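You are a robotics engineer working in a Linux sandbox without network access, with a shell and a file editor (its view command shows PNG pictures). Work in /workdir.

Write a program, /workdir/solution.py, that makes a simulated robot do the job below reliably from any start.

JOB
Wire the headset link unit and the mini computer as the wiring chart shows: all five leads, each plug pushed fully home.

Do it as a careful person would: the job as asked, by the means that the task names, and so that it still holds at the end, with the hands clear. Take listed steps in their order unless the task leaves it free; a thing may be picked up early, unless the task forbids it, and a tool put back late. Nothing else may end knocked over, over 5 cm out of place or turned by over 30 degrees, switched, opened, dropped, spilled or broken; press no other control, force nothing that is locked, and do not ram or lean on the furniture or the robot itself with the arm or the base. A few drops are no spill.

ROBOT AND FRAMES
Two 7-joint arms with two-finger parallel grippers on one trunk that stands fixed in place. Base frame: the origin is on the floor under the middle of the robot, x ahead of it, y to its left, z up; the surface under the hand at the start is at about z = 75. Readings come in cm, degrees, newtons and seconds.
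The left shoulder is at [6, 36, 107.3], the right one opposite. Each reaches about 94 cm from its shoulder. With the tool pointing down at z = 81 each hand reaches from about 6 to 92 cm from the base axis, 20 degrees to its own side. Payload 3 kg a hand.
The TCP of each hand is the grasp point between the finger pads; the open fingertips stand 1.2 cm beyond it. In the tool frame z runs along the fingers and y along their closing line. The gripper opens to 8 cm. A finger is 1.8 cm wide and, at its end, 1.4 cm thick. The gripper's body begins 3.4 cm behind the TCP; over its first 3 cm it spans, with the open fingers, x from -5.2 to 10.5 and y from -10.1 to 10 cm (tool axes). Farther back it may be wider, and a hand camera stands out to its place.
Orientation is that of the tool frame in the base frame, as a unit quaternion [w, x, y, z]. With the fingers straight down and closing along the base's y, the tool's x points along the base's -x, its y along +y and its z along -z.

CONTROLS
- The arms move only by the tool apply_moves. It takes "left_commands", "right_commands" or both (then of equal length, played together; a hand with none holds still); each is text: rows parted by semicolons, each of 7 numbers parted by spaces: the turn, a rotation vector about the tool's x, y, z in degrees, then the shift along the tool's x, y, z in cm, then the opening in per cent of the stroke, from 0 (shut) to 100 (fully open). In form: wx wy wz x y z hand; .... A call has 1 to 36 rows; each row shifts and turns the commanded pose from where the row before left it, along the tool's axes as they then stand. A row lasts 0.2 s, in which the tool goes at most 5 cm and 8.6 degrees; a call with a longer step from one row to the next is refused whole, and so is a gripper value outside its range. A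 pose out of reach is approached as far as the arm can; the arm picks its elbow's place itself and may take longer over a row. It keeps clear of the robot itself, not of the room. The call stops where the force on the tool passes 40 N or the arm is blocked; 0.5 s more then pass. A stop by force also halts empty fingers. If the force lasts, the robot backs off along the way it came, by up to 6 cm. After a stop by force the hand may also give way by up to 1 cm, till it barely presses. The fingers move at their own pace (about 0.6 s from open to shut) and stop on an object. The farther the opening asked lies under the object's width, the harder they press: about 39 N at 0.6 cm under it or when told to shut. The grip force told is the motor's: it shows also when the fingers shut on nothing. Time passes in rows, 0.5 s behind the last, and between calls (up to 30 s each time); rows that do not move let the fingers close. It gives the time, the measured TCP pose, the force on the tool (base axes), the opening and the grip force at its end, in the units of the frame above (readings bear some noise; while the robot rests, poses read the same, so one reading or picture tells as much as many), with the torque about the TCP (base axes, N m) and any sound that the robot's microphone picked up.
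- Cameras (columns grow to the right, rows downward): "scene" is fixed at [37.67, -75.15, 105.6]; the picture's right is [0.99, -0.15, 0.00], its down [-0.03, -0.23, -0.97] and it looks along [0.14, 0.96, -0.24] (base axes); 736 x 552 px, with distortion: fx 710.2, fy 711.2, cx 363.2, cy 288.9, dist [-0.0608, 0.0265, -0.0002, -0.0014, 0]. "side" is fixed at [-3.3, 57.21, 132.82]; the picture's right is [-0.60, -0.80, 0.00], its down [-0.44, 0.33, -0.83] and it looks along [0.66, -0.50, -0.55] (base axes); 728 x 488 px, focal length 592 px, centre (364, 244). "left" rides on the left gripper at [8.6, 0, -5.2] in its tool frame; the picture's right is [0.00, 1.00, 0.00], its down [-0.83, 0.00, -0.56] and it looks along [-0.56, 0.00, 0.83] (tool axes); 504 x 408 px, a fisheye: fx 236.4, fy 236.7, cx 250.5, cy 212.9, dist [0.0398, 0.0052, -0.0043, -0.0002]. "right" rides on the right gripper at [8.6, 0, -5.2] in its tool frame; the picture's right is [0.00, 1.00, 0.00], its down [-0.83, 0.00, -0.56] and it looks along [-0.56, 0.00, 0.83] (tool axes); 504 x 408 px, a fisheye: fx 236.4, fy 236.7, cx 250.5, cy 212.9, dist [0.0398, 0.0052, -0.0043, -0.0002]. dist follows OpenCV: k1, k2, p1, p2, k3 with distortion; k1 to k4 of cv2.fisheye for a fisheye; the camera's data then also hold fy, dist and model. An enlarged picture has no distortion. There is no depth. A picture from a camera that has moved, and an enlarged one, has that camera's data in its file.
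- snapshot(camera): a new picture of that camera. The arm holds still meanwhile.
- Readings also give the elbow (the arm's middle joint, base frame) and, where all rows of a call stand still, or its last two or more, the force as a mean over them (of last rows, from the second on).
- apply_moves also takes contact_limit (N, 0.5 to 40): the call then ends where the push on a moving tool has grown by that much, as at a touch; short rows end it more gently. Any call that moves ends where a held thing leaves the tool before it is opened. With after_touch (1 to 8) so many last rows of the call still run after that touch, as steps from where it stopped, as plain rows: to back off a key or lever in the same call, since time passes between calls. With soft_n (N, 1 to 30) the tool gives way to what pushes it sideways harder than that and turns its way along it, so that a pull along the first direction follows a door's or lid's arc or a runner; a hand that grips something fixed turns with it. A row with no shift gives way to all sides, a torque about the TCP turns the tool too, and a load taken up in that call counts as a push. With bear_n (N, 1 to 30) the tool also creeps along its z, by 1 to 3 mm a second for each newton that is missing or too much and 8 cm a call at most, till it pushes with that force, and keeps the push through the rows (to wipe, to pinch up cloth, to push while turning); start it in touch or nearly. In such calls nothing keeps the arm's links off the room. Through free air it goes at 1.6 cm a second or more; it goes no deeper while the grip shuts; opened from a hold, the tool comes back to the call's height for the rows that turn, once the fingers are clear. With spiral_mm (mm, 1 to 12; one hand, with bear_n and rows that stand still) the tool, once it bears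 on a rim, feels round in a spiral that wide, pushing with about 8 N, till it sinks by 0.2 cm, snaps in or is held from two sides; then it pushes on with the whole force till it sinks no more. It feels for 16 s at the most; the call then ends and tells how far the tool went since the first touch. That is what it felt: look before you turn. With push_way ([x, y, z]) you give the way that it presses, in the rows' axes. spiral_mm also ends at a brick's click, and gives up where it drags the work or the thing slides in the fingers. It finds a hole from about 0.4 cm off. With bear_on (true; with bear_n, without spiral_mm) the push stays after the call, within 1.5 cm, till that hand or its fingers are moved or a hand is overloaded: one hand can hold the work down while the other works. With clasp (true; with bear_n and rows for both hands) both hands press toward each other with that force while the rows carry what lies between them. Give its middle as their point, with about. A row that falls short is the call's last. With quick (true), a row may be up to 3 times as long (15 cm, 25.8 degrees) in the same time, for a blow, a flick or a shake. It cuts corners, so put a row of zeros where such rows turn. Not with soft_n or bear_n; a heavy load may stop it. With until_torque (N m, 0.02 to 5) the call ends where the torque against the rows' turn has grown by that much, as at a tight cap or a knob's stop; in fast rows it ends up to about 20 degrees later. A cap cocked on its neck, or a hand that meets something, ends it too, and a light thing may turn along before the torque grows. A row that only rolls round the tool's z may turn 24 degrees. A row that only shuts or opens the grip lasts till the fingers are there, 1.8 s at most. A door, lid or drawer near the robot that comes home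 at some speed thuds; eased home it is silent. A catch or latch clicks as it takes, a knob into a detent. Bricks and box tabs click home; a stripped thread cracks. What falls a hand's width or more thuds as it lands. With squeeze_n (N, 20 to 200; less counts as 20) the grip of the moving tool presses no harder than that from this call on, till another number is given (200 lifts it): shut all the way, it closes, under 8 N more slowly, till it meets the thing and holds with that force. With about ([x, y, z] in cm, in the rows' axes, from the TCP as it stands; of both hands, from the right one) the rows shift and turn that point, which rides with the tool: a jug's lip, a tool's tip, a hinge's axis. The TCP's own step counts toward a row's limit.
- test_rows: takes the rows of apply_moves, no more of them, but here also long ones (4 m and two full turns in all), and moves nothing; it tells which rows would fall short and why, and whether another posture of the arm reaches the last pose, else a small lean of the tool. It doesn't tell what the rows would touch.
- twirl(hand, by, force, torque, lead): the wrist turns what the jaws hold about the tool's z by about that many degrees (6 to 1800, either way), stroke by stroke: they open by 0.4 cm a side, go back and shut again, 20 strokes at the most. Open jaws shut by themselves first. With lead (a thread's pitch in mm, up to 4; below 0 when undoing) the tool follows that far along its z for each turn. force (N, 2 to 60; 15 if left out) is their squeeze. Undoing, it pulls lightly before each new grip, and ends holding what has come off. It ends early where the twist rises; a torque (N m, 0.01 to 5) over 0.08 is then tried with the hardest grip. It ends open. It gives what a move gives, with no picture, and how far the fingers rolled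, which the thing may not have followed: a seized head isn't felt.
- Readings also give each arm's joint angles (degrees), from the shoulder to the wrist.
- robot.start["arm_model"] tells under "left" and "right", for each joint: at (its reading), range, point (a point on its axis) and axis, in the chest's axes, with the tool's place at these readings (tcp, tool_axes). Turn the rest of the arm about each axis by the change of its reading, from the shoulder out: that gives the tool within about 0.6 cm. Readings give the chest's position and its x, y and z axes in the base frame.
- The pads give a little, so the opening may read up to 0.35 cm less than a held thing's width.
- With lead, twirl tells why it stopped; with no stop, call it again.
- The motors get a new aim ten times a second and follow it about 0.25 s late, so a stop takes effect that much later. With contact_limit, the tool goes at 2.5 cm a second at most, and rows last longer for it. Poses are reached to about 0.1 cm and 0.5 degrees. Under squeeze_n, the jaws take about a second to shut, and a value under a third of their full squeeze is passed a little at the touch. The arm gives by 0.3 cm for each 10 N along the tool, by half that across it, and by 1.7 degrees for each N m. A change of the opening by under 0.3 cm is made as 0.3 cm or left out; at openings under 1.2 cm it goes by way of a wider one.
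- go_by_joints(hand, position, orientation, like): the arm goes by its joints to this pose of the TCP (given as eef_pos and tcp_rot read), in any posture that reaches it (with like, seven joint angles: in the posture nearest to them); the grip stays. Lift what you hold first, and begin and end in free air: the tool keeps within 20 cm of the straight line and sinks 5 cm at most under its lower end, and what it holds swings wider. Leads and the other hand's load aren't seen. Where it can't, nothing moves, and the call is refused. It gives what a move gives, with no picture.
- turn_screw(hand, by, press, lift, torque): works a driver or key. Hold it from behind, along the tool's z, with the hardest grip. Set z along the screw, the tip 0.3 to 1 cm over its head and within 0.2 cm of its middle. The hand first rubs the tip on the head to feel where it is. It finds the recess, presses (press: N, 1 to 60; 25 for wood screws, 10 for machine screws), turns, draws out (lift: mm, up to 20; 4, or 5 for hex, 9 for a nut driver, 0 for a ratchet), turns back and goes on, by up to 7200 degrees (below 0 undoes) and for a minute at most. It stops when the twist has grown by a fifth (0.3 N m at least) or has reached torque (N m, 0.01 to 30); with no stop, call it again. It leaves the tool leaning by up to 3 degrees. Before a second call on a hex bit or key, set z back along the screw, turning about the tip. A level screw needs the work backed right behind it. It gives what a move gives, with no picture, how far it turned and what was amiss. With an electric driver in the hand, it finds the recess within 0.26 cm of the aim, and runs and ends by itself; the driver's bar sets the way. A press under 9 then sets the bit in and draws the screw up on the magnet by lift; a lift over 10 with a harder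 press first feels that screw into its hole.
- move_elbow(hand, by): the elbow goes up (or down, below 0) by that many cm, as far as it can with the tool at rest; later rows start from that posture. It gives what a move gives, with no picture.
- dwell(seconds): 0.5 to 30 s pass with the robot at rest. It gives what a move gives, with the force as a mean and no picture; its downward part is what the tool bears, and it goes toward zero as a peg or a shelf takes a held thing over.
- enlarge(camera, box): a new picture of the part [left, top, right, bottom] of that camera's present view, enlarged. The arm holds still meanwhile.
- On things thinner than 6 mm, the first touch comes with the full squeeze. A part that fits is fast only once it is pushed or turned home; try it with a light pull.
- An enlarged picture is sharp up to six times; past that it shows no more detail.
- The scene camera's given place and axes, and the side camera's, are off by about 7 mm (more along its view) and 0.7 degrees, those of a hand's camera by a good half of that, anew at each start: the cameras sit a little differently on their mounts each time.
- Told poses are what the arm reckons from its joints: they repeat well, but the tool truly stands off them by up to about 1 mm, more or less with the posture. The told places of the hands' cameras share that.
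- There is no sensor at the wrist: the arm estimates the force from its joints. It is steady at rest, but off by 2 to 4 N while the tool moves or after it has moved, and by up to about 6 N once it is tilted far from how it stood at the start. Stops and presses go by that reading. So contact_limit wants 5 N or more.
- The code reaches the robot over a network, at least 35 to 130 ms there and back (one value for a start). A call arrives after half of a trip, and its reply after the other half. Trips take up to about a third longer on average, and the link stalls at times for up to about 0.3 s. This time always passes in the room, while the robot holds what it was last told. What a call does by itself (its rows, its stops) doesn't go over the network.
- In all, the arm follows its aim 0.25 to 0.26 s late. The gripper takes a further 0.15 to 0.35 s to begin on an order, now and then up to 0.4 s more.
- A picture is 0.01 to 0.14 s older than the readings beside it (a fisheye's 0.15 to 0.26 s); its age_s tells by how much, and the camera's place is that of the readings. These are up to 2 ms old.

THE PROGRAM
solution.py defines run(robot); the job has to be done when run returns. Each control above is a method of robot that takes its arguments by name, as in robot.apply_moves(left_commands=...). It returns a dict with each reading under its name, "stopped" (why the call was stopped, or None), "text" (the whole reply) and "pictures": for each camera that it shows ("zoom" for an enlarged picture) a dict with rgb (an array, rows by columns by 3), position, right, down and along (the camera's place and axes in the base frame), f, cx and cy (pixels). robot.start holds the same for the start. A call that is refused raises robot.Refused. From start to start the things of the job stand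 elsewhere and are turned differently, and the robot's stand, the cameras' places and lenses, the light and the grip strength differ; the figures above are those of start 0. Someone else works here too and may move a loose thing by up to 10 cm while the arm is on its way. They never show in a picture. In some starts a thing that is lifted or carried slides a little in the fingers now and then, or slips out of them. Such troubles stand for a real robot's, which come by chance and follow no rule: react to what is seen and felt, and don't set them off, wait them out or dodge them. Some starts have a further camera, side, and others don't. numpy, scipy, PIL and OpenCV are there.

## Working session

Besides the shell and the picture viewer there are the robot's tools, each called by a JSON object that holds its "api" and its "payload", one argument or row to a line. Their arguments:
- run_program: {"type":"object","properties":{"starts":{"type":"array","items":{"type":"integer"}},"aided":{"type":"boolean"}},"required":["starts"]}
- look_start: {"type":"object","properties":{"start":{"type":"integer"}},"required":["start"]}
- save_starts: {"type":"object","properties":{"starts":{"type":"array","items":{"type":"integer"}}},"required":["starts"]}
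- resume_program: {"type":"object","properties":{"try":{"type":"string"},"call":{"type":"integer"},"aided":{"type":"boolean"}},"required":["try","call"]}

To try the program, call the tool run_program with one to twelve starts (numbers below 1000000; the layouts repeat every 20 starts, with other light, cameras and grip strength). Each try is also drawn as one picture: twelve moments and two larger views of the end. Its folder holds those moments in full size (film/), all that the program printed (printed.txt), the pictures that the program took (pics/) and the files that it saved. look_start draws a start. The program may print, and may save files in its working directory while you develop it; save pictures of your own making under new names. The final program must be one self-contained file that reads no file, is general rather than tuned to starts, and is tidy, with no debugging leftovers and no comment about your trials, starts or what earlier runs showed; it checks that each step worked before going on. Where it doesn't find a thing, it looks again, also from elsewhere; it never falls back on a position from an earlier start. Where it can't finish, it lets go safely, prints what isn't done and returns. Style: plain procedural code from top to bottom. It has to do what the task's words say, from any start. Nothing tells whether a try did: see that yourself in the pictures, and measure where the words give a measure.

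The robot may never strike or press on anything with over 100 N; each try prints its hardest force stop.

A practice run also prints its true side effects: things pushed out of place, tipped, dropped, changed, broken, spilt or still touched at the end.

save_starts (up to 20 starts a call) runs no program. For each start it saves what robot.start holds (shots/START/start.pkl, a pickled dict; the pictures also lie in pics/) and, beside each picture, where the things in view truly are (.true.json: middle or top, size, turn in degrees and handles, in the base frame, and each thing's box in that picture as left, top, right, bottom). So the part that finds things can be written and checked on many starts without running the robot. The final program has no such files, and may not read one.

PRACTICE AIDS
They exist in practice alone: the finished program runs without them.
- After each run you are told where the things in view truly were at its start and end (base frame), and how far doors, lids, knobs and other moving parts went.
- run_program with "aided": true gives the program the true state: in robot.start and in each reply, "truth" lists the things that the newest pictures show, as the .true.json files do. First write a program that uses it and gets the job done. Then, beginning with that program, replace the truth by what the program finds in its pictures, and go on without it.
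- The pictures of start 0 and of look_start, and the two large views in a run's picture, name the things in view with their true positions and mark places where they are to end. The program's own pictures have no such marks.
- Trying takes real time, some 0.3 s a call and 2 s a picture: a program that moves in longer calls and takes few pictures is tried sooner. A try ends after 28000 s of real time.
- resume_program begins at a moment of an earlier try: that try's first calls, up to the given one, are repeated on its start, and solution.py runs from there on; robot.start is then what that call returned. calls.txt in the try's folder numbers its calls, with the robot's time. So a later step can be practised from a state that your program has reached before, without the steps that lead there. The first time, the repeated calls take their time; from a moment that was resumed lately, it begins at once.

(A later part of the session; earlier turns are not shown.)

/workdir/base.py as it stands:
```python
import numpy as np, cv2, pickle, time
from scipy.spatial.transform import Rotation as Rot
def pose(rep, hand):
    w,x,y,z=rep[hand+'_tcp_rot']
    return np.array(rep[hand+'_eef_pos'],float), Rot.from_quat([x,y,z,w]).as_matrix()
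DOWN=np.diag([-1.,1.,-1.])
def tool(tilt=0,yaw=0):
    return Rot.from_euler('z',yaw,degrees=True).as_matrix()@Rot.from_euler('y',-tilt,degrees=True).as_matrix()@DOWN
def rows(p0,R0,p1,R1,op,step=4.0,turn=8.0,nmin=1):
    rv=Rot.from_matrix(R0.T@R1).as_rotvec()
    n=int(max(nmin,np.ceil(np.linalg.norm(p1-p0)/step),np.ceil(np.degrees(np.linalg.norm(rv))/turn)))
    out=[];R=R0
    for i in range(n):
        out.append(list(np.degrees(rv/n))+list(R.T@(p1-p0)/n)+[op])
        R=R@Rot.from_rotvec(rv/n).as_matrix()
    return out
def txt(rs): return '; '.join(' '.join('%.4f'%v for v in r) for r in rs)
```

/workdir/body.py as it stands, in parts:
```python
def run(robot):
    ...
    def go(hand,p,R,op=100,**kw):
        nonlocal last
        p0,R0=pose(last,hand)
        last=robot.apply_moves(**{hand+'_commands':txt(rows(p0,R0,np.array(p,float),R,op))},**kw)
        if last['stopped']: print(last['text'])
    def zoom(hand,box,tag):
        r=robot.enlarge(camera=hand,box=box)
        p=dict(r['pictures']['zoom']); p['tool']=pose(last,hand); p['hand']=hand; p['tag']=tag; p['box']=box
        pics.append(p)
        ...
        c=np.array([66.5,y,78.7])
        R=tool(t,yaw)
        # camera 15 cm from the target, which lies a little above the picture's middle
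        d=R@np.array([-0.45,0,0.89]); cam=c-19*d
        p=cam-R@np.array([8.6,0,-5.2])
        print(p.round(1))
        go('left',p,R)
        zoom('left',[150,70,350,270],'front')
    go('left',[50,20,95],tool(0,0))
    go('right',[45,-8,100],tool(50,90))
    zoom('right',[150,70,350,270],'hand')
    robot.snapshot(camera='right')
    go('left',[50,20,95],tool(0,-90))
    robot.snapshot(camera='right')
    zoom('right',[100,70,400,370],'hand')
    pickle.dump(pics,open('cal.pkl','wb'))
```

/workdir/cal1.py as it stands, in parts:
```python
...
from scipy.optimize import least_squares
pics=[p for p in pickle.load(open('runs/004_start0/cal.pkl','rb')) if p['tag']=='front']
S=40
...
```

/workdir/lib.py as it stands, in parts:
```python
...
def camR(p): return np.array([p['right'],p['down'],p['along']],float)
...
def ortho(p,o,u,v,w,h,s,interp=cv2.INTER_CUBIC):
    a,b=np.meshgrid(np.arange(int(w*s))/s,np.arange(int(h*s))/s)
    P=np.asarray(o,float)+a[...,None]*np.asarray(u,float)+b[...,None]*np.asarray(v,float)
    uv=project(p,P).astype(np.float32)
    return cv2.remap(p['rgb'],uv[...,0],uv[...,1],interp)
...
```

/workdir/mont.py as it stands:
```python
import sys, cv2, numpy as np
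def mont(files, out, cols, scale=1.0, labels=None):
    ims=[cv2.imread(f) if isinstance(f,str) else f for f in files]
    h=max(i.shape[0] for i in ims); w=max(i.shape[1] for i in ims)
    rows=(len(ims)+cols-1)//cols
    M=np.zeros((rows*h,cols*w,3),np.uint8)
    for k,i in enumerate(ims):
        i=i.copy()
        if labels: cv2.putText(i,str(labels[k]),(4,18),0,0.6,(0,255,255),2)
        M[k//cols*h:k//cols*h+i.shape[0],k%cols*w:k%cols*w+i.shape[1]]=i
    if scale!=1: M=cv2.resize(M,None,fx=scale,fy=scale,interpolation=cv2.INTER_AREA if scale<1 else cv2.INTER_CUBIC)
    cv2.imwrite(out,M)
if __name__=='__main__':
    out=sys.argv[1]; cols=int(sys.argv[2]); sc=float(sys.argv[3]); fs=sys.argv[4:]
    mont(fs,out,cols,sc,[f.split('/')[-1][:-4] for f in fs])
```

View /workdir/v/a.png

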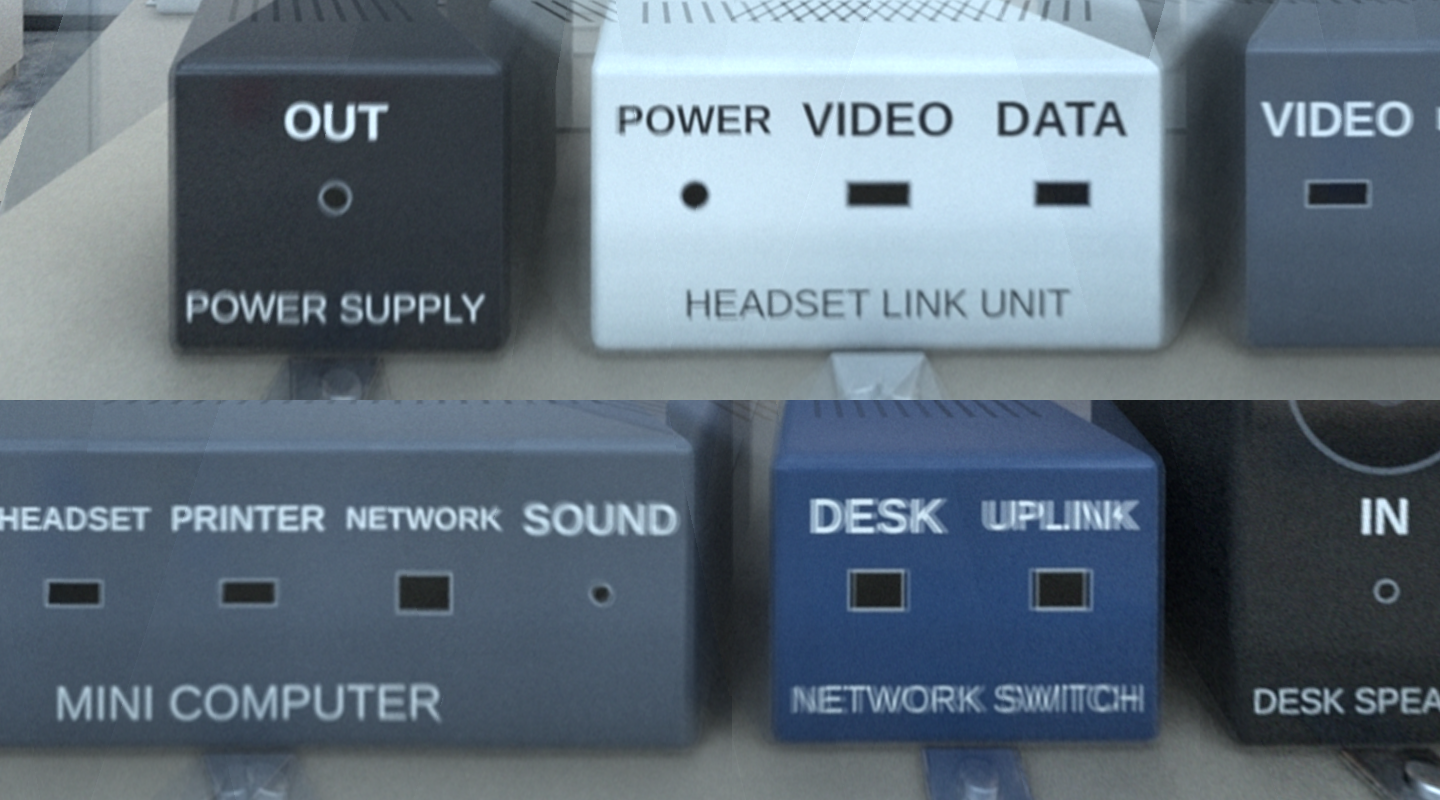

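```bash
cd /workdir; python3 - <<'E'
s=open('body.py').read()
s=s.replace("""        r=robot.enlarge(camera=hand,box=box)
""","""        nonlocal last
        a=pose(last,hand)
        last=robot.dwell(seconds=0.5)
        b=pose(last,hand)
        print('settle',(b[0]-a[0]).round(3),np.degrees(Rot.from_matrix(b[1]@a[1].T).as_rotvec()).round(2))
        r=robot.enlarge(camera=hand,box=box)
""")
s=s[:s.index("    go('left',[50,20,95],tool(0,0))")]+"""
    go('left',[50,20,95],tool(0,0))
    for c in ([49.9,38.6,75.6],[53.6,24.7,75.6],[57.6,6.9,75.5],[49.4,0.2,75.7],[49.6,-18,75.6]):
        for t,yaw in ((-20,0),(10,60)):
            R=tool(t,yaw)
            d=R@np.array([-0.40,0,0.92]); cam=np.array(c)-13*d
            go('left',cam-R@np.array([8.6,0,-5.2]),R)
            zoom('left',[190,110,310,230],'plug')
    pickle.dump(pics,open('cal.pkl','wb'))
"""
open('body.py','w').write(s)
E
cat base.py body.py > solution.py
```

```text
(no output)
```

{"api": "run_program", "payload": {
  "starts": [0],
  "aided": true
}}

```text
start 0: the program ran to its end; ended at 76 s after 69 calls; force stops 0; side effects: none; picture: runs/005_start0/film.png
truly, at the start (base frame, cm): red lead middle [38.8, 37.4, 75.2]; red plug middle [49.9, 38.6, 75.6], turned -100.0 degrees; red plug middle [48.9, 32.5, 75.6], turned -100.0 degrees; purple lead middle [44.6, 17.9, 75.4]; purple plug middle [53.6, 24.7, 75.6], turned -67.0 degrees; purple plug middle [55.7, 18.9, 75.6], turned -69.0 degrees; blue lead middle [48.5, 13.5, 75.3]; blue plug middle [59.6, 12.8, 75.5], turned -109.0 degrees; blue plug middle [57.6, 6.9, 75.5], turned -109.0 degrees; yellow lead middle [38.1, -1.4, 75.4]; yellow plug middle [49.4, 0.2, 75.7], turned -94.0 degrees; yellow plug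 middle [48.7, -5.7, 75.7], turned -98.0 degrees; green lead middle [41.8, -9.4, 75.3]; green plug middle [52.7, -12.7, 75.6], turned -121.0 degrees; green plug middle [49.6, -18.0, 75.6], turned -123.0 degrees; wiring chart middle [86.6, 13.8, 92.8], turned -90.0 degrees
truly, at the end (base frame, cm): red lead middle [38.8, 37.4, 75.2]; red plug middle [49.9, 38.6, 75.6], turned -100.0 degrees; red plug middle [48.9, 32.5, 75.6], turned -100.0 degrees; purple lead middle [44.6, 17.9, 75.4]; purple plug middle [53.6, 24.7, 75.6], turned -67.0 degrees; purple plug middle [55.7, 18.9, 75.6], turned -69.0 degrees; blue lead middle [48.5, 13.5, 75.3]; blue plug middle [59.6, 12.8, 75.5], turned -109.0 degrees; blue plug middle [57.6, 6.9, 75.5], turned -109.0 degrees; yellow lead middle [38.1, -1.4, 75.4]; yellow plug middle [49.4, 0.2, 75.7], turned -94.0 degrees; yellow plug middle [48.7, -5.7, 75.7], turned -98.0 degrees; green lead middle [41.8, -9.4, 75.3]; green plug middle [52.7, -12.7, 75.6], turned -121.0 degrees; green plug middle [49.6, -18.0, 75.6], turned -123.0 degrees; sorter panel middle [61.0, -42.6, 81.1], turned 0.0 degrees
[59.8 38.  88.3]
settle [-0.01 -0.03 -0.01] [0. 0. 0.]
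[61.9 31.3 89.3]
settle [-0.01 -0.03 -0.03] [ 0.02 -0.11 -0.  ]
[62.5 28.  89.7]
settle [ 0.    0.04 -0.01] [-0.06 -0.    0.34]
[60.2 25.3 88.3]
settle [-0.02 -0.07 -0.01] [-0.09  0.13 -0.04]
[59.8 18.  88.3]
settle [0. 0. 0.] [0. 0. 0.]
[61.9 11.3 89.3]
settle [0. 0. 0.] [0. 0. 0.]
[62.5  8.  89.7]
settle [ 0.    0.04 -0.01] [-0.06  0.11  0.34]
[60.2  5.3 88.3]
settle [ 0.   -0.01  0.  ] [ 0.03 -0.01 -0.11]
[59.8 -2.  88.3]
settle [-0.01 -0.02  0.01] [-0.04 -0.11 -0.25]
[61.9 -8.7 89.3]
settle [ 0.02  0.02 -0.02] [-0.17 -0.03 -0.27]
[ 62.5 -12.   89.7]
settle [-0.01  0.   -0.02] [-0.13 -0.    0.09]
[ 60.2 -14.7  88.3]
settle [-0.01 -0.03 -0.04] [0. 0. 0.]
settle [ 0.03  0.08 -0.03] [ 0.23 -0.23 -0.04]
settle [ 0.03 -0.02 -0.01] [-0.04  0.13 -0.41]
settle [-0.08 -0.02  0.  ] [ 0.02 -0.11  0.11]
settle [ 0.01 -0.03 -0.01] [-0.    0.27 -0.24]
settle [-0.03 -0.07  0.03] [ 0.02 -0.    0.11]
settle [-0.03 -0.03 -0.02] [ 0.05  0.17 -0.24]
settle [-0.05  0.01  0.  ] [-0.02 -0.   -0.11]
settle [-0.01 -0.08  0.01] [-0.09 -0.04 -0.26]
settle [-0.01 -0.02  0.  ] [0. 0. 0.]
settle [-0.09 -0.07  0.02] [-0.2   0.15 -0.1 ]
```

```bash
cd /workdir; sed -i 's/004_start0/005_start0/' cal1.py; python3 cal1.py;  python3 mont.py v/b.png 4 0.8 $(ls runs/005_start0/pics/*zoom.png | tail -10)
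```

```text
980
[ 1.8100e-01  9.1000e-02 -1.8000e-02  3.1400e-01 -1.1200e-01  9.9000e-02
  6.6506e+01] 0.012504784070328845 [0.009 0.016 0.005 0.033 0.023 0.009 0.003]
993
[ 1.7900e-01  7.6000e-02 -1.5000e-02  2.9400e-01 -1.0800e-01  9.7000e-02
  6.6504e+01] 0.01290717381636064 [0.009 0.016 0.005 0.032 0.022 0.009 0.003]
[ 67 332 448 146]
[ 2.0300e-01  6.5000e-02 -1.5000e-02  2.4400e-01 -1.5400e-01  6.5000e-02
  6.6487e+01  6.6519e+01  6.6491e+01  6.6542e+01  6.6400e+01] 0.008330216012979008
[ 1.4300e-01  3.0000e-03  1.7000e-02  2.5500e-01 -1.0600e-01  1.2500e-01
  6.6512e+01  6.6499e+01  6.6498e+01  6.6498e+01  6.6400e+01] 0.0015309392156304114
[[ 0.007  0.011  0.007 -0.008 -0.001  0.   ]
 [-0.007  0.001 -0.016 -0.003 -0.005  0.007]
 [-0.007  0.007  0.011 -0.002 -0.014  0.004]
 [-0.009 -0.008 -0.009 -0.007  0.001 -0.019]
 [ 0.    -0.011 -0.002  0.017  0.008  0.004]
 [ 0.012  0.004 -0.001  0.004  0.014  0.009]
 [-0.007  0.011 -0.012 -0.014 -0.04   0.004]
 [ 0.007 -0.001  0.001 -0.015  0.02  -0.016]
 [ 0.006  0.012 -0.001  0.006 -0.013  0.017]
 [-0.003 -0.011  0.009  0.024  0.009  0.023]
 [ 0.013 -0.004 -0.001  0.01  -0.017 -0.005]
 [-0.01  -0.009  0.015 -0.007  0.025 -0.038]]
```

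View /workdir/v/b.png

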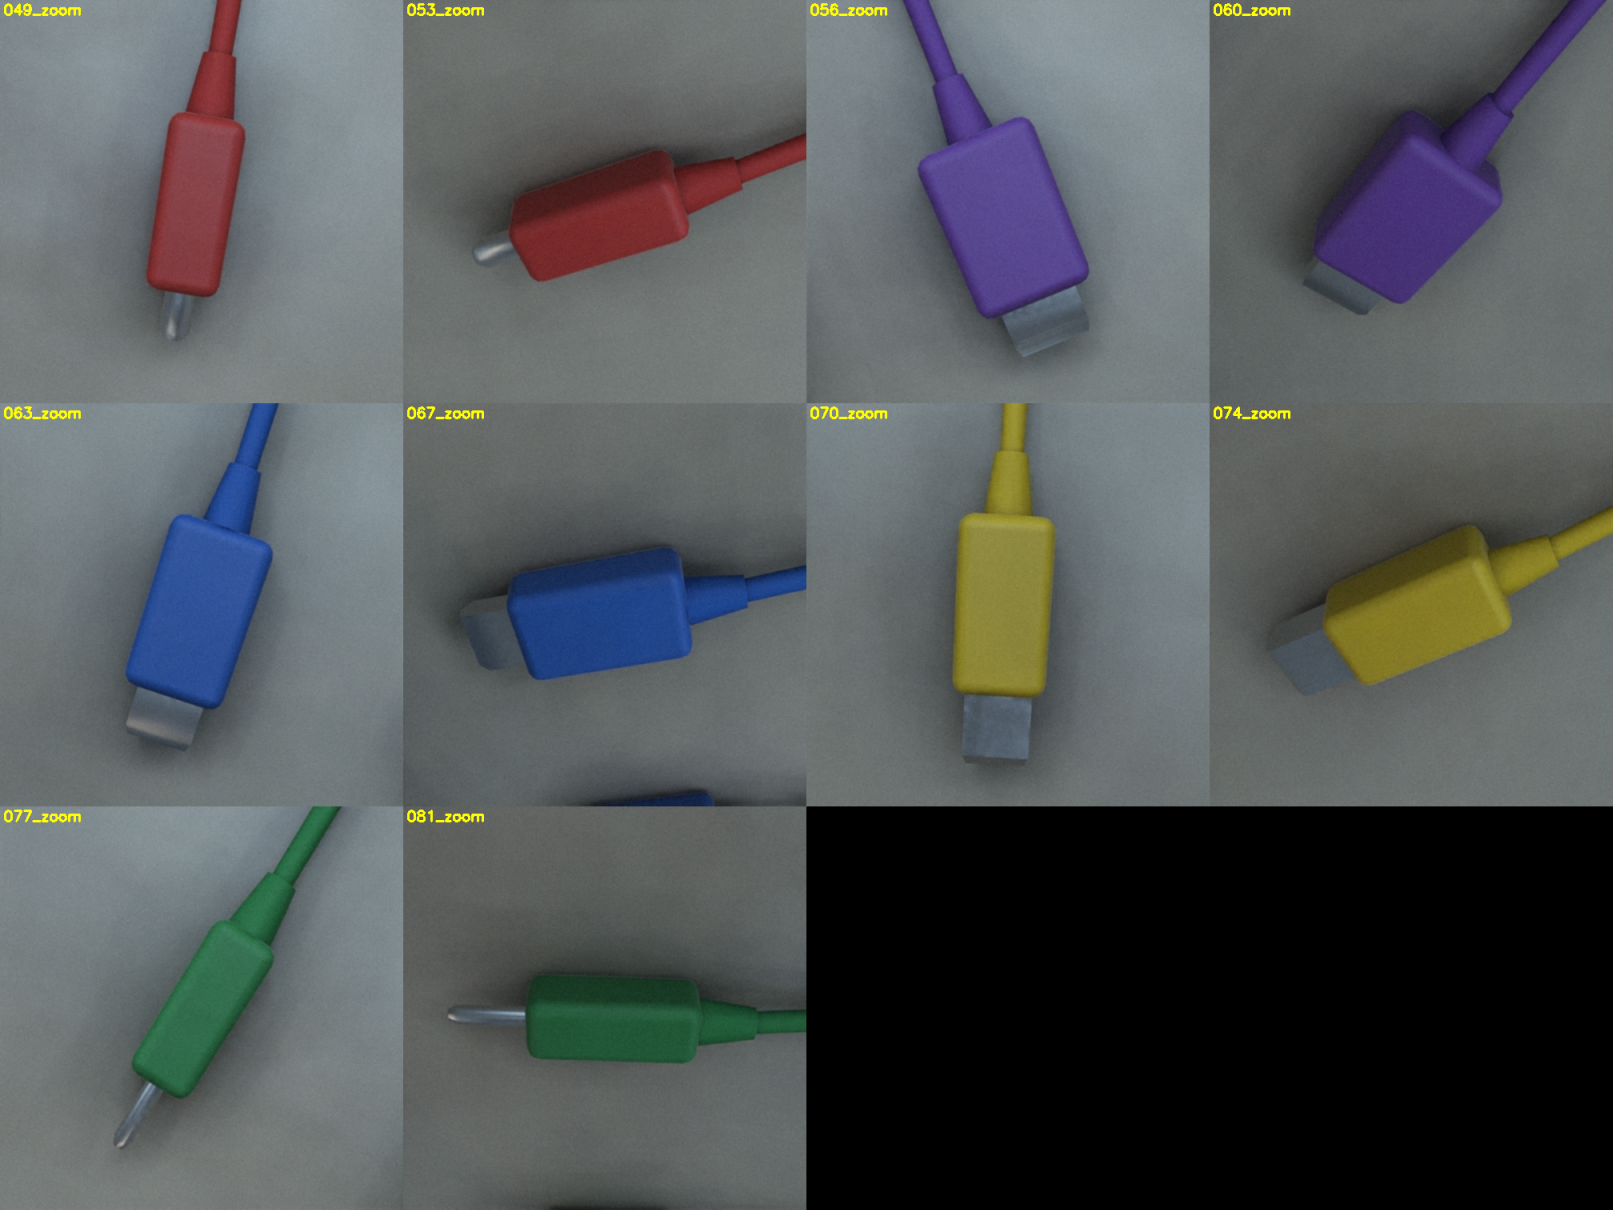

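```bash
cd /workdir; cat > cal2.py <<'E'
from lib import *
from mont import mont
e,XF=pickle.load(open('cal1.pkl','rb'))
e=np.array([.143,.003,.017,.255,-.106,.125])
def corr(p,e):
    q=dict(p); R=camR(p); q['position']=p['position']+R.T@e[:3]
    R2=(R.T@Rot.from_rotvec(np.radians(e[3:6])).as_matrix()).T
    q['right'],q['down'],q['along']=R2
    return q
allp=[corr(p,e) for p in pickle.load(open('runs/005_start0/cal.pkl','rb'))]
pl=[p for p in allp if p['tag']=='plug'][::2]
ims=[]
for p,c,yaw,h in zip(pl,([49.9,38.6,75.6],[53.6,24.7,75.6],[57.6,6.9,75.5],[49.4,0.2,75.7],[49.6,-18,75.6]),(-10,23,-19,-4,-33),(1.3,1.2,1.1,1.4,1.2)):
    u=np.array([np.cos(np.radians(yaw)),np.sin(np.radians(yaw)),0]); v=np.cross(u,[0,0,1])
    for z in (75+h-0.15,75+h/2):
        o=np.array([c[0],c[1],z])-3.5*u-1.5*v
        im=ortho(p,o,u,v,7,3,100)
        im=np.clip(im*1.5,0,255).astype(np.uint8)
        for k in range(15): cv2.line(im,(50*k,0),(50*k,300 if k%2 else 20),(255,255,255),1)
        cv2.line(im,(0,150),(700,150),(255,255,255),1)
        ims.append(im[:,:,::-1])
mont(ims,'v/b.png',2)
# sockets
fr=[p for p in allp if p['tag']=='front']
ims=[]
for y in (36.55,27.6,23,18.4,11.5,7.1,2.75,-1.65,-6.05,-13,-17.6,-25.7):
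    O=np.array([ortho(p,[66.5,y+1,79.8],[0,-1,0],[0,0,-1],2,1.6,150) for p in fr]).astype(float)
    ok=[o for o in O if (o.sum(2)>0).all()]
    im=np.mean(ok,0); im=np.clip((im-im.min())/(im.max()-im.min())*255,0,255).astype(np.uint8)
    g=im.mean(2); 
    thr=(g[120,150]+g[60:180,20:280].max())/2
    n,lab=cv2.connectedComponents((g<thr).astype(np.uint8)); m=lab==lab[120,150]; yy,xx=np.nonzero(m)
    print(y,len(ok),'centre %.3f %.3f'%(y+1-xx.mean()/150,79.8-yy.mean()/150),'size %.2f %.2f'%((np.ptp(xx)+1)/150,(np.ptp(yy)+1)/150))
    ims.append(im[:,:,::-1])
mont(ims,'v/a.png',6)
E
python3 cal2.py
```

```text
36.55 2 centre 36.506 79.097 size 0.63 0.61
27.6 3 centre 27.602 79.107 size 0.69 0.69
23 4 centre 23.001 79.117 size 1.56 0.59
18.4 3 centre 18.391 79.127 size 1.37 0.60
11.5 3 centre 11.505 79.126 size 1.52 0.55
7.1 3 centre 7.093 79.122 size 1.32 0.55
2.75 4 centre 2.712 79.125 size 1.31 0.54
-1.65 3 centre -1.689 79.136 size 1.29 0.88
-6.05 4 centre -6.087 79.136 size 0.43 0.40
-13 3 centre -12.970 79.147 size 1.29 0.88
-17.6 2 centre -17.576 79.142 size 1.28 0.87
-25.7 1 centre -25.785 79.135 size 0.43 0.41
```

View /workdir/v/b.png

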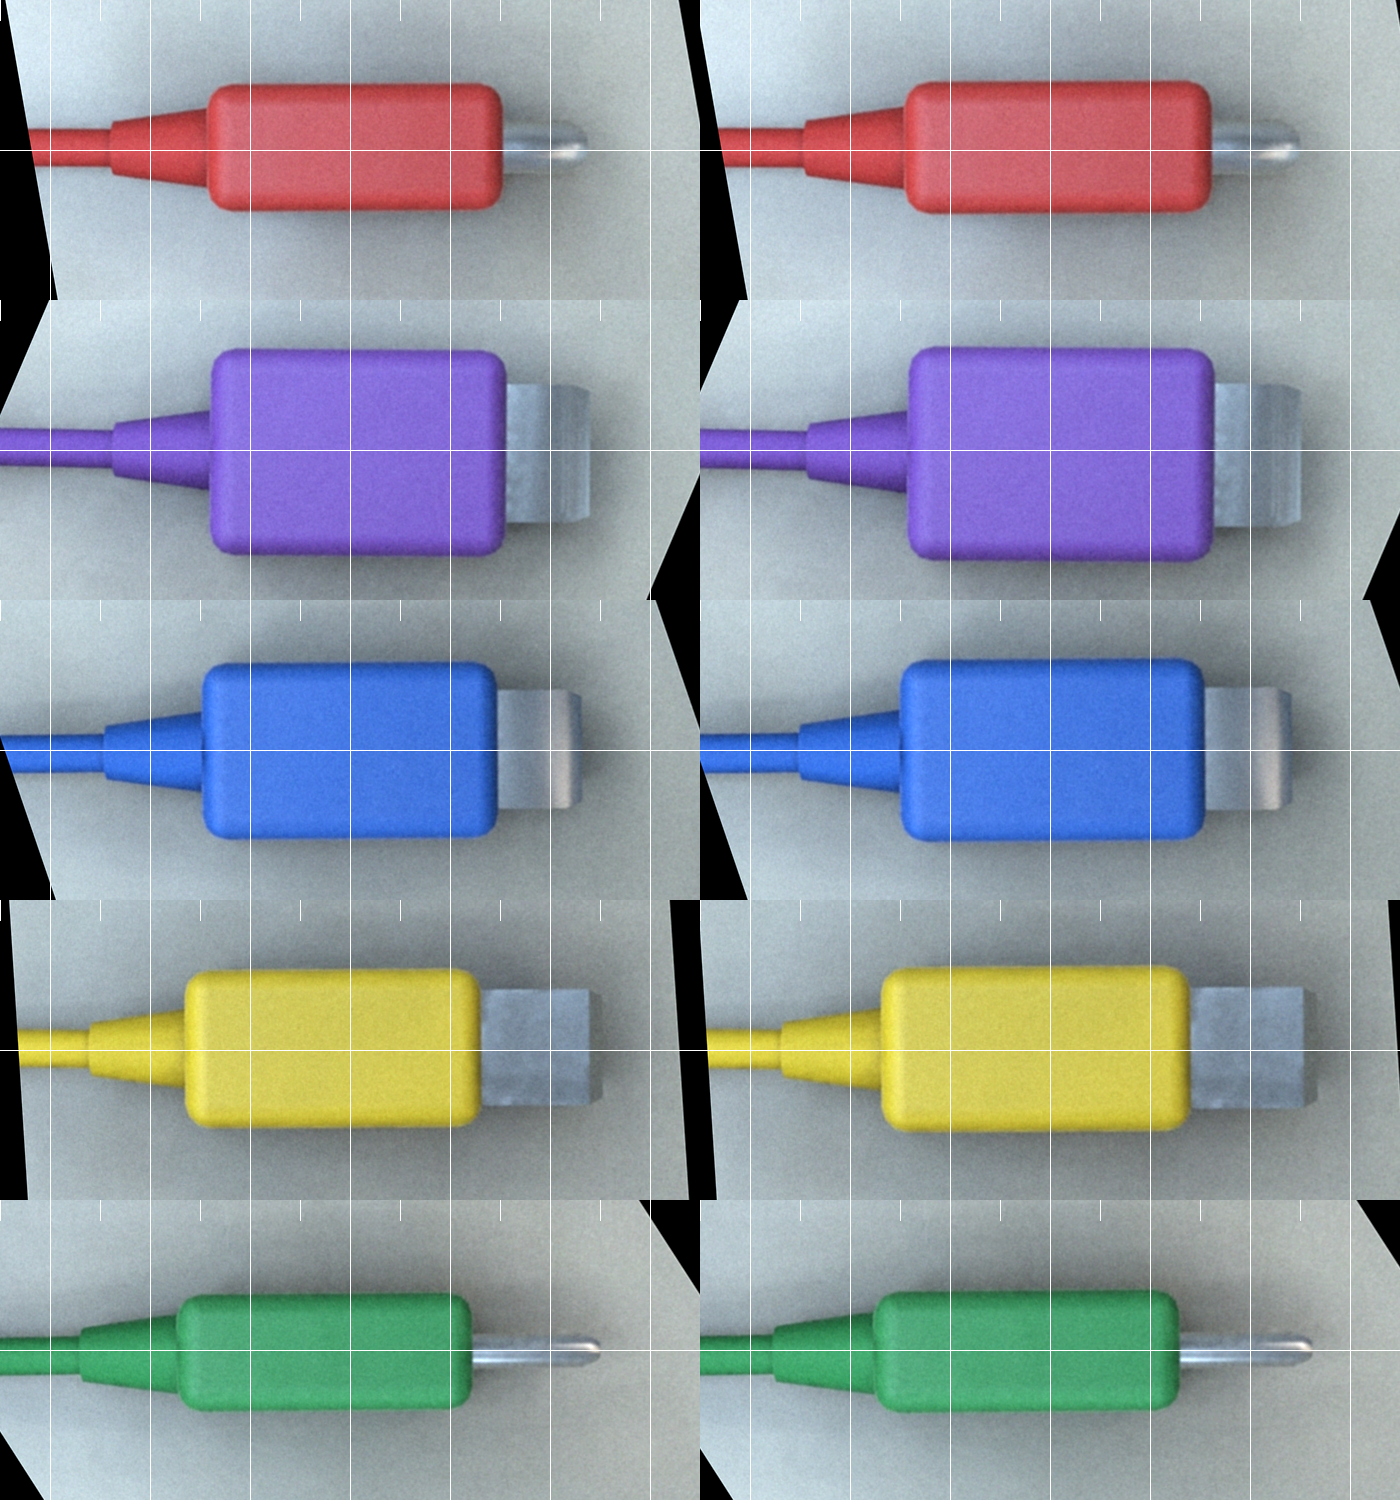

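View /workdir/v/a.png

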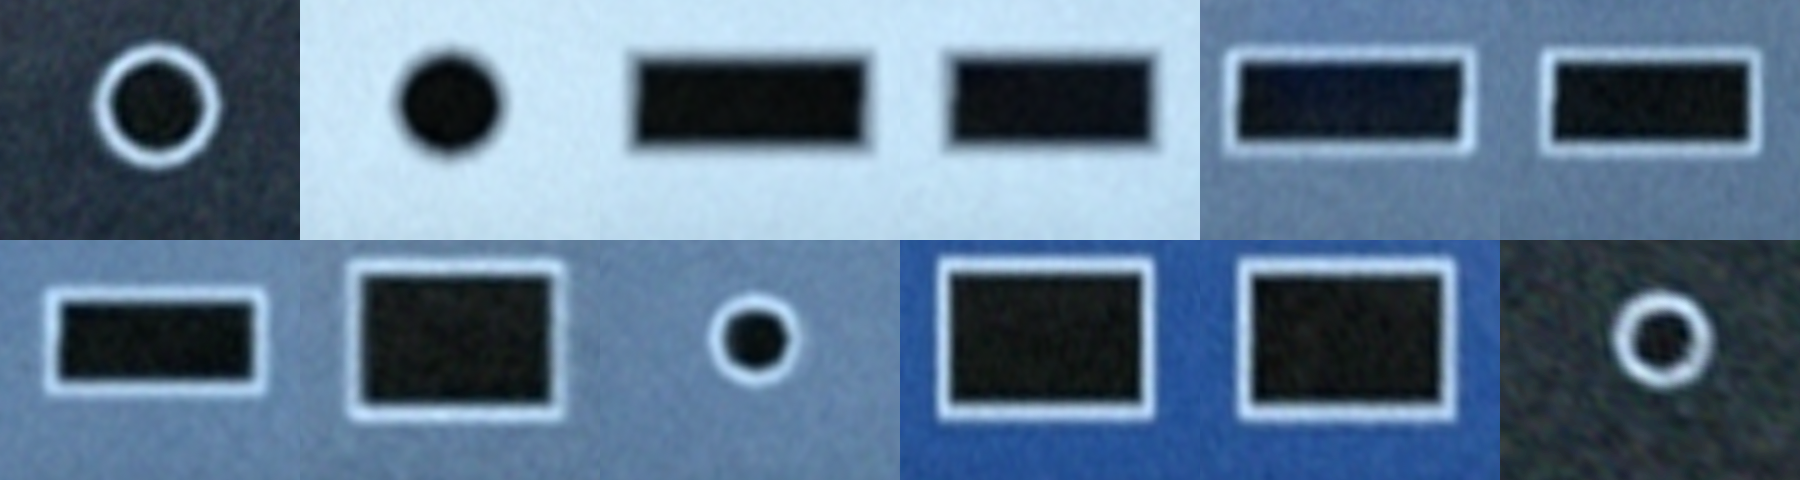

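```bash
cd /workdir; cat > body.py <<'E'
PL={'red':(1.3,1.3,1.0),'purple':(2.1,1.2,.9),'blue':(1.8,1.1,.9),'yellow':(1.6,1.4,1.3),'green':(1.2,1.2,1.4)}
SOCK={'red':(36.5,27.6),'purple':(23.0,11.5),'blue':(18.4,7.1),'yellow':(-1.7,-13.0),'green':(-6.1,-25.8)}
def run(robot):
    last=robot.start
    def go(hand,p,R,op=100,step=4,nmin=1,**kw):
        nonlocal last
        p0,R0=pose(last,hand)
        last=robot.apply_moves(**{hand+'_commands':txt(rows(p0,R0,np.array(p,float),R,op,step=step,nmin=nmin))},**kw)
        p1,R1=pose(last,hand)
        extra=[l for l in last['text'].split('\n') if not l.startswith(('left','right','chest','time'))]
        print('  t%.1f'%last['time_s'],p1.round(2),'err',(p1-p).round(2),np.degrees(Rot.from_matrix(R1@R.T).as_rotvec()).round(1),'F',last[hand+'_wrist_force'],'w',last[hand+'_grip_width'],last[hand+'_grasp_force'],last['stopped'] or '',*extra)
    def plugs(col):
        T={}
        for cam in ('scene','side','left'):
            for t in robot.snapshot(camera=cam)['truth']:
                if t['name']==col+' plug': T[tuple(t['centre'])]=t
        return sorted(T.values(),key=lambda t:-t['centre'][1])
    go('right',[45,-35,105],tool(0))
    hand='left'
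    for col in ('red','purple'):
      for k in (0,1):
        w,h,tip=PL[col]
        ts=plugs(col); print(col,[(t['centre'],t['yaw'],t['tilt']) for t in ts])
        t=[t for t in ts if t['centre'][2]<78][0]
        yaw=t['yaw']+90; u=np.array([np.cos(np.radians(yaw)),np.sin(np.radians(yaw)),0])
        c=np.array(t['centre'])-u*(tip-1)/2
        R=tool(22,yaw); p=c-0.6*u; p[2]=76.55
        op=(w+1.6)/8*100
        go(hand,p+[0,0,9],R,op); go(hand,p,R,op,step=2)
        go(hand,p,R,0)
        p0,R0=pose(last,hand)
        off=R0.T@(c-p0); off[1]=0; off[2]=(R0.T@(np.array([c[0],c[1],75+h/2])-p0))[2]
        go(hand,p+[0,0,4],R,0,step=2)
        robot.snapshot(camera=hand)
        R=tool(22,0)
        home=np.array([66.5-1.5,SOCK[col][k],79.05])-R@off
        go(hand,home-[tip+1.5,0,0],R,0,step=2)
        last=robot.dwell(seconds=0.5)
        robot.enlarge(camera=hand,box=[150,100,350,300])
        print([(t['centre'],t['yaw'],t['tilt']) for t in plugs(col)])
        for d in np.arange(-tip-0.3,0.8,0.2):
            go(hand,home+[d,0,0],R,0)
            if last['stopped'] or last[hand+'_wrist_force'][0]<-30: break
        print([(t['centre'],t['yaw'],t['tilt']) for t in plugs(col)])
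        p0,R0=pose(last,hand)
        go(hand,p0,R0,0)
        go(hand,p0,R0,(w+0.6)/8*100)
        go(hand,p0+[-1,0,5],R0,(w+0.6)/8*100)
        go(hand,p0+[-8,0,12],R0,(w+0.6)/8*100)
    plugs(col)
E
cat base.py body.py > solution.py
```

```text
(no output)
```

{"api": "run_program", "payload": {
  "starts": [0],
  "aided": true
}}

```text
start 0: the program ran to its end; ended at 97 s after 126 calls; force stops 4, the hardest at 52 N; side effects: none; picture: runs/006_start0/film.png
truly, at the start (base frame, cm): red lead middle [38.8, 37.4, 75.2]; red plug middle [49.9, 38.6, 75.6], turned -100.0 degrees; red plug middle [48.9, 32.5, 75.6], turned -100.0 degrees; purple lead middle [44.6, 17.9, 75.4]; purple plug middle [53.6, 24.7, 75.6], turned -67.0 degrees; purple plug middle [55.7, 18.9, 75.6], turned -69.0 degrees; blue lead middle [48.5, 13.5, 75.3]; blue plug middle [59.6, 12.8, 75.5], turned -109.0 degrees; blue plug middle [57.6, 6.9, 75.5], turned -109.0 degrees; yellow lead middle [38.1, -1.4, 75.4]; yellow plug middle [49.4, 0.2, 75.7], turned -94.0 degrees; yellow plug middle [48.7, -5.7, 75.7], turned -98.0 degrees; green lead middle [41.8, -9.4, 75.3]; green plug middle [52.7, -12.7, 75.6], turned -121.0 degrees; green plug middle [49.6, -18.0, 75.6], turned -123.0 degrees; wiring chart middle [86.6, 13.8, 92.8], turned -90.0 degrees
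truly, at the end (base frame, cm): red lead middle [54.4, 32.2, 77.2]; red plug middle [65.0, 36.5, 79.2], turned -90.0 degrees; red plug middle [65.0, 27.6, 79.2], turned -90.0 degrees; purple lead middle [54.5, 17.3, 77.4]; purple plug middle [64.9, 23.0, 79.2], turned -90.0 degrees; purple plug middle [64.9, 11.5, 79.2], turned -90.0 degrees; blue lead middle [48.4, 13.5, 75.3]; blue plug middle [59.6, 12.8, 75.5], turned -110.0 degrees; blue plug middle [57.6, 6.9, 75.5], turned -109.0 degrees; yellow lead middle [38.1, -1.4, 75.4]; yellow plug middle [49.4, 0.2, 75.7], turned -94.0 degrees; yellow plug middle [48.7, -5.7, 75.7], turned -98.0 degrees; green lead middle [41.8, -9.4, 75.3]; green plug middle [52.7, -12.7, 75.6], turned -121.0 degrees; green plug middle [49.6, -18.0, 75.6], turned -123.0 degrees; wiring chart middle [86.6, 13.8, 92.8], turned -90.0 degrees
6.52 77.42] err [ 0.07 -0.09  0.87] [-0.2 -0.2  0. ] F [-2.4, -0.4, 21.2] w 1.95 39.4  stops so far: 4, the hardest at 52 N
  t78.8 [60.25 16.7  79.65] err [-0.01  0.09 -0.9 ] [0.4 0.4 0.1] F [1.3, -1.2, -0.3] w 1.95 39.5  stops so far: 4, the hardest at 52 N
  t80.9 [62.06 11.64 80.86] err [-0.03  0.14 -0.01] [ 0.   0.1 -0.1] F [1.0, 0.4, 1.1] w 1.95 38.8  stops so far: 4, the hardest at 52 N
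[([64.9, 23.0, 79.2], -90.0, 91), ([62.5, 11.6, 79.1], -91.0, 90), ([62.6, 11.6, 79.1], -91.0, 90)]
  t84.0 [63.28 11.43 80.84] err [-0.01 -0.07 -0.03] [ 0.   0.1 -0.1] F [1.2, -0.1, 0.4] w 1.95 38.6  stops so far: 4, the hardest at 52 N
  t84.8 [63.52 11.47 80.97] err [ 0.03 -0.03  0.1 ] [ 0.  -0.4 -0.1] F [1.3, -0.6, -0.7] w 1.95 39.5  stops so far: 4, the hardest at 52 N
  t85.6 [63.6  11.46 80.95] err [-0.09 -0.04  0.08] [ 0.  -0.   0.4] F [-1.5, 1.0, 2.3] w 1.95 38.6  stops so far: 4, the hardest at 52 N
  t86.4 [63.72 11.52 80.87] err [-0.17  0.02 -0.  ] [0.1 0.1 0. ] F [-6.0, 1.1, 4.0] w 1.95 39.0  stops so far: 4, the hardest at 52 N
  t87.2 [63.87 11.54 80.86] err [-0.22  0.04 -0.01] [-0.1  0.4 -0. ] F [-11.2, 1.5, 3.4] w 1.95 38.9  stops so far: 4, the hardest at 52 N
  t88.0 [64.01 11.5  80.78] err [-0.28  0.   -0.09] [-0.2  0.4  0.2] F [-19.4, 3.6, 3.5] w 1.95 39.4  stops so far: 4, the hardest at 52 N
  t88.8 [64.48 11.51 80.84] err [-0.01  0.01 -0.03] [ 0.1  0.1 -0.4] F [-19.1, 2.7, 1.9] w 1.95 39.0  heard: snap stops so far: 4, the hardest at 52 N
  t89.7 [64.52 11.49 80.89] err [-0.17 -0.01  0.02] [0.3 0.4 0.2] F [-25.5, 4.5, 2.6] w 1.95 38.8  stops so far: 4, the hardest at 52 N
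  t90.5 [64.7  11.49 80.93] err [-0.19 -0.01  0.06] [-0.2 -0.   0.2] F [-29.3, 4.5, 3.9] w 1.95 39.2  stops so far: 4, the hardest at 52 N
  t91.3 [65.11 11.49 80.87] err [ 0.02 -0.01 -0.  ] [ 0.  -0.1 -0.2] F [-29.6, 5.1, 5.4] w 1.95 38.4  stops so far: 4, the hardest at 52 N
[([64.9, 23.0, 79.2], -90.0, 91), ([64.9, 11.5, 79.2], -90.0, 90)]
  t92.4 [65.12 11.49 80.87] err [0.01 0.   0.  ] [0. 0. 0.] F [-29.6, 4.9, 5.1] w 1.95 38.5  stops so far: 4, the hardest at 52 N
  t94.8 [65.19 11.26 80.85] err [ 0.08 -0.23 -0.02] [-0.  -0.2  0.1] F [-27.0, 0.3, 4.0] w 2.92 10.2  stops so far: 4, the hardest at 52 N
  t95.9 [64.91 11.87 85.7 ] err [ 0.8   0.38 -0.17] [-0.5 -1.6 -0.3] F [-0.4, -0.4, 1.0] w 2.67 0.2  stops so far: 4, the hardest at 52 N
  t96.7 [63.2  11.85 87.28] err [ 6.09  0.36 -5.59] [-0.4 -1.5 -0.3] F [0.0, 1.4, 0.6] w 2.67 0.1  stops so far: 4, the hardest at 52 N
```

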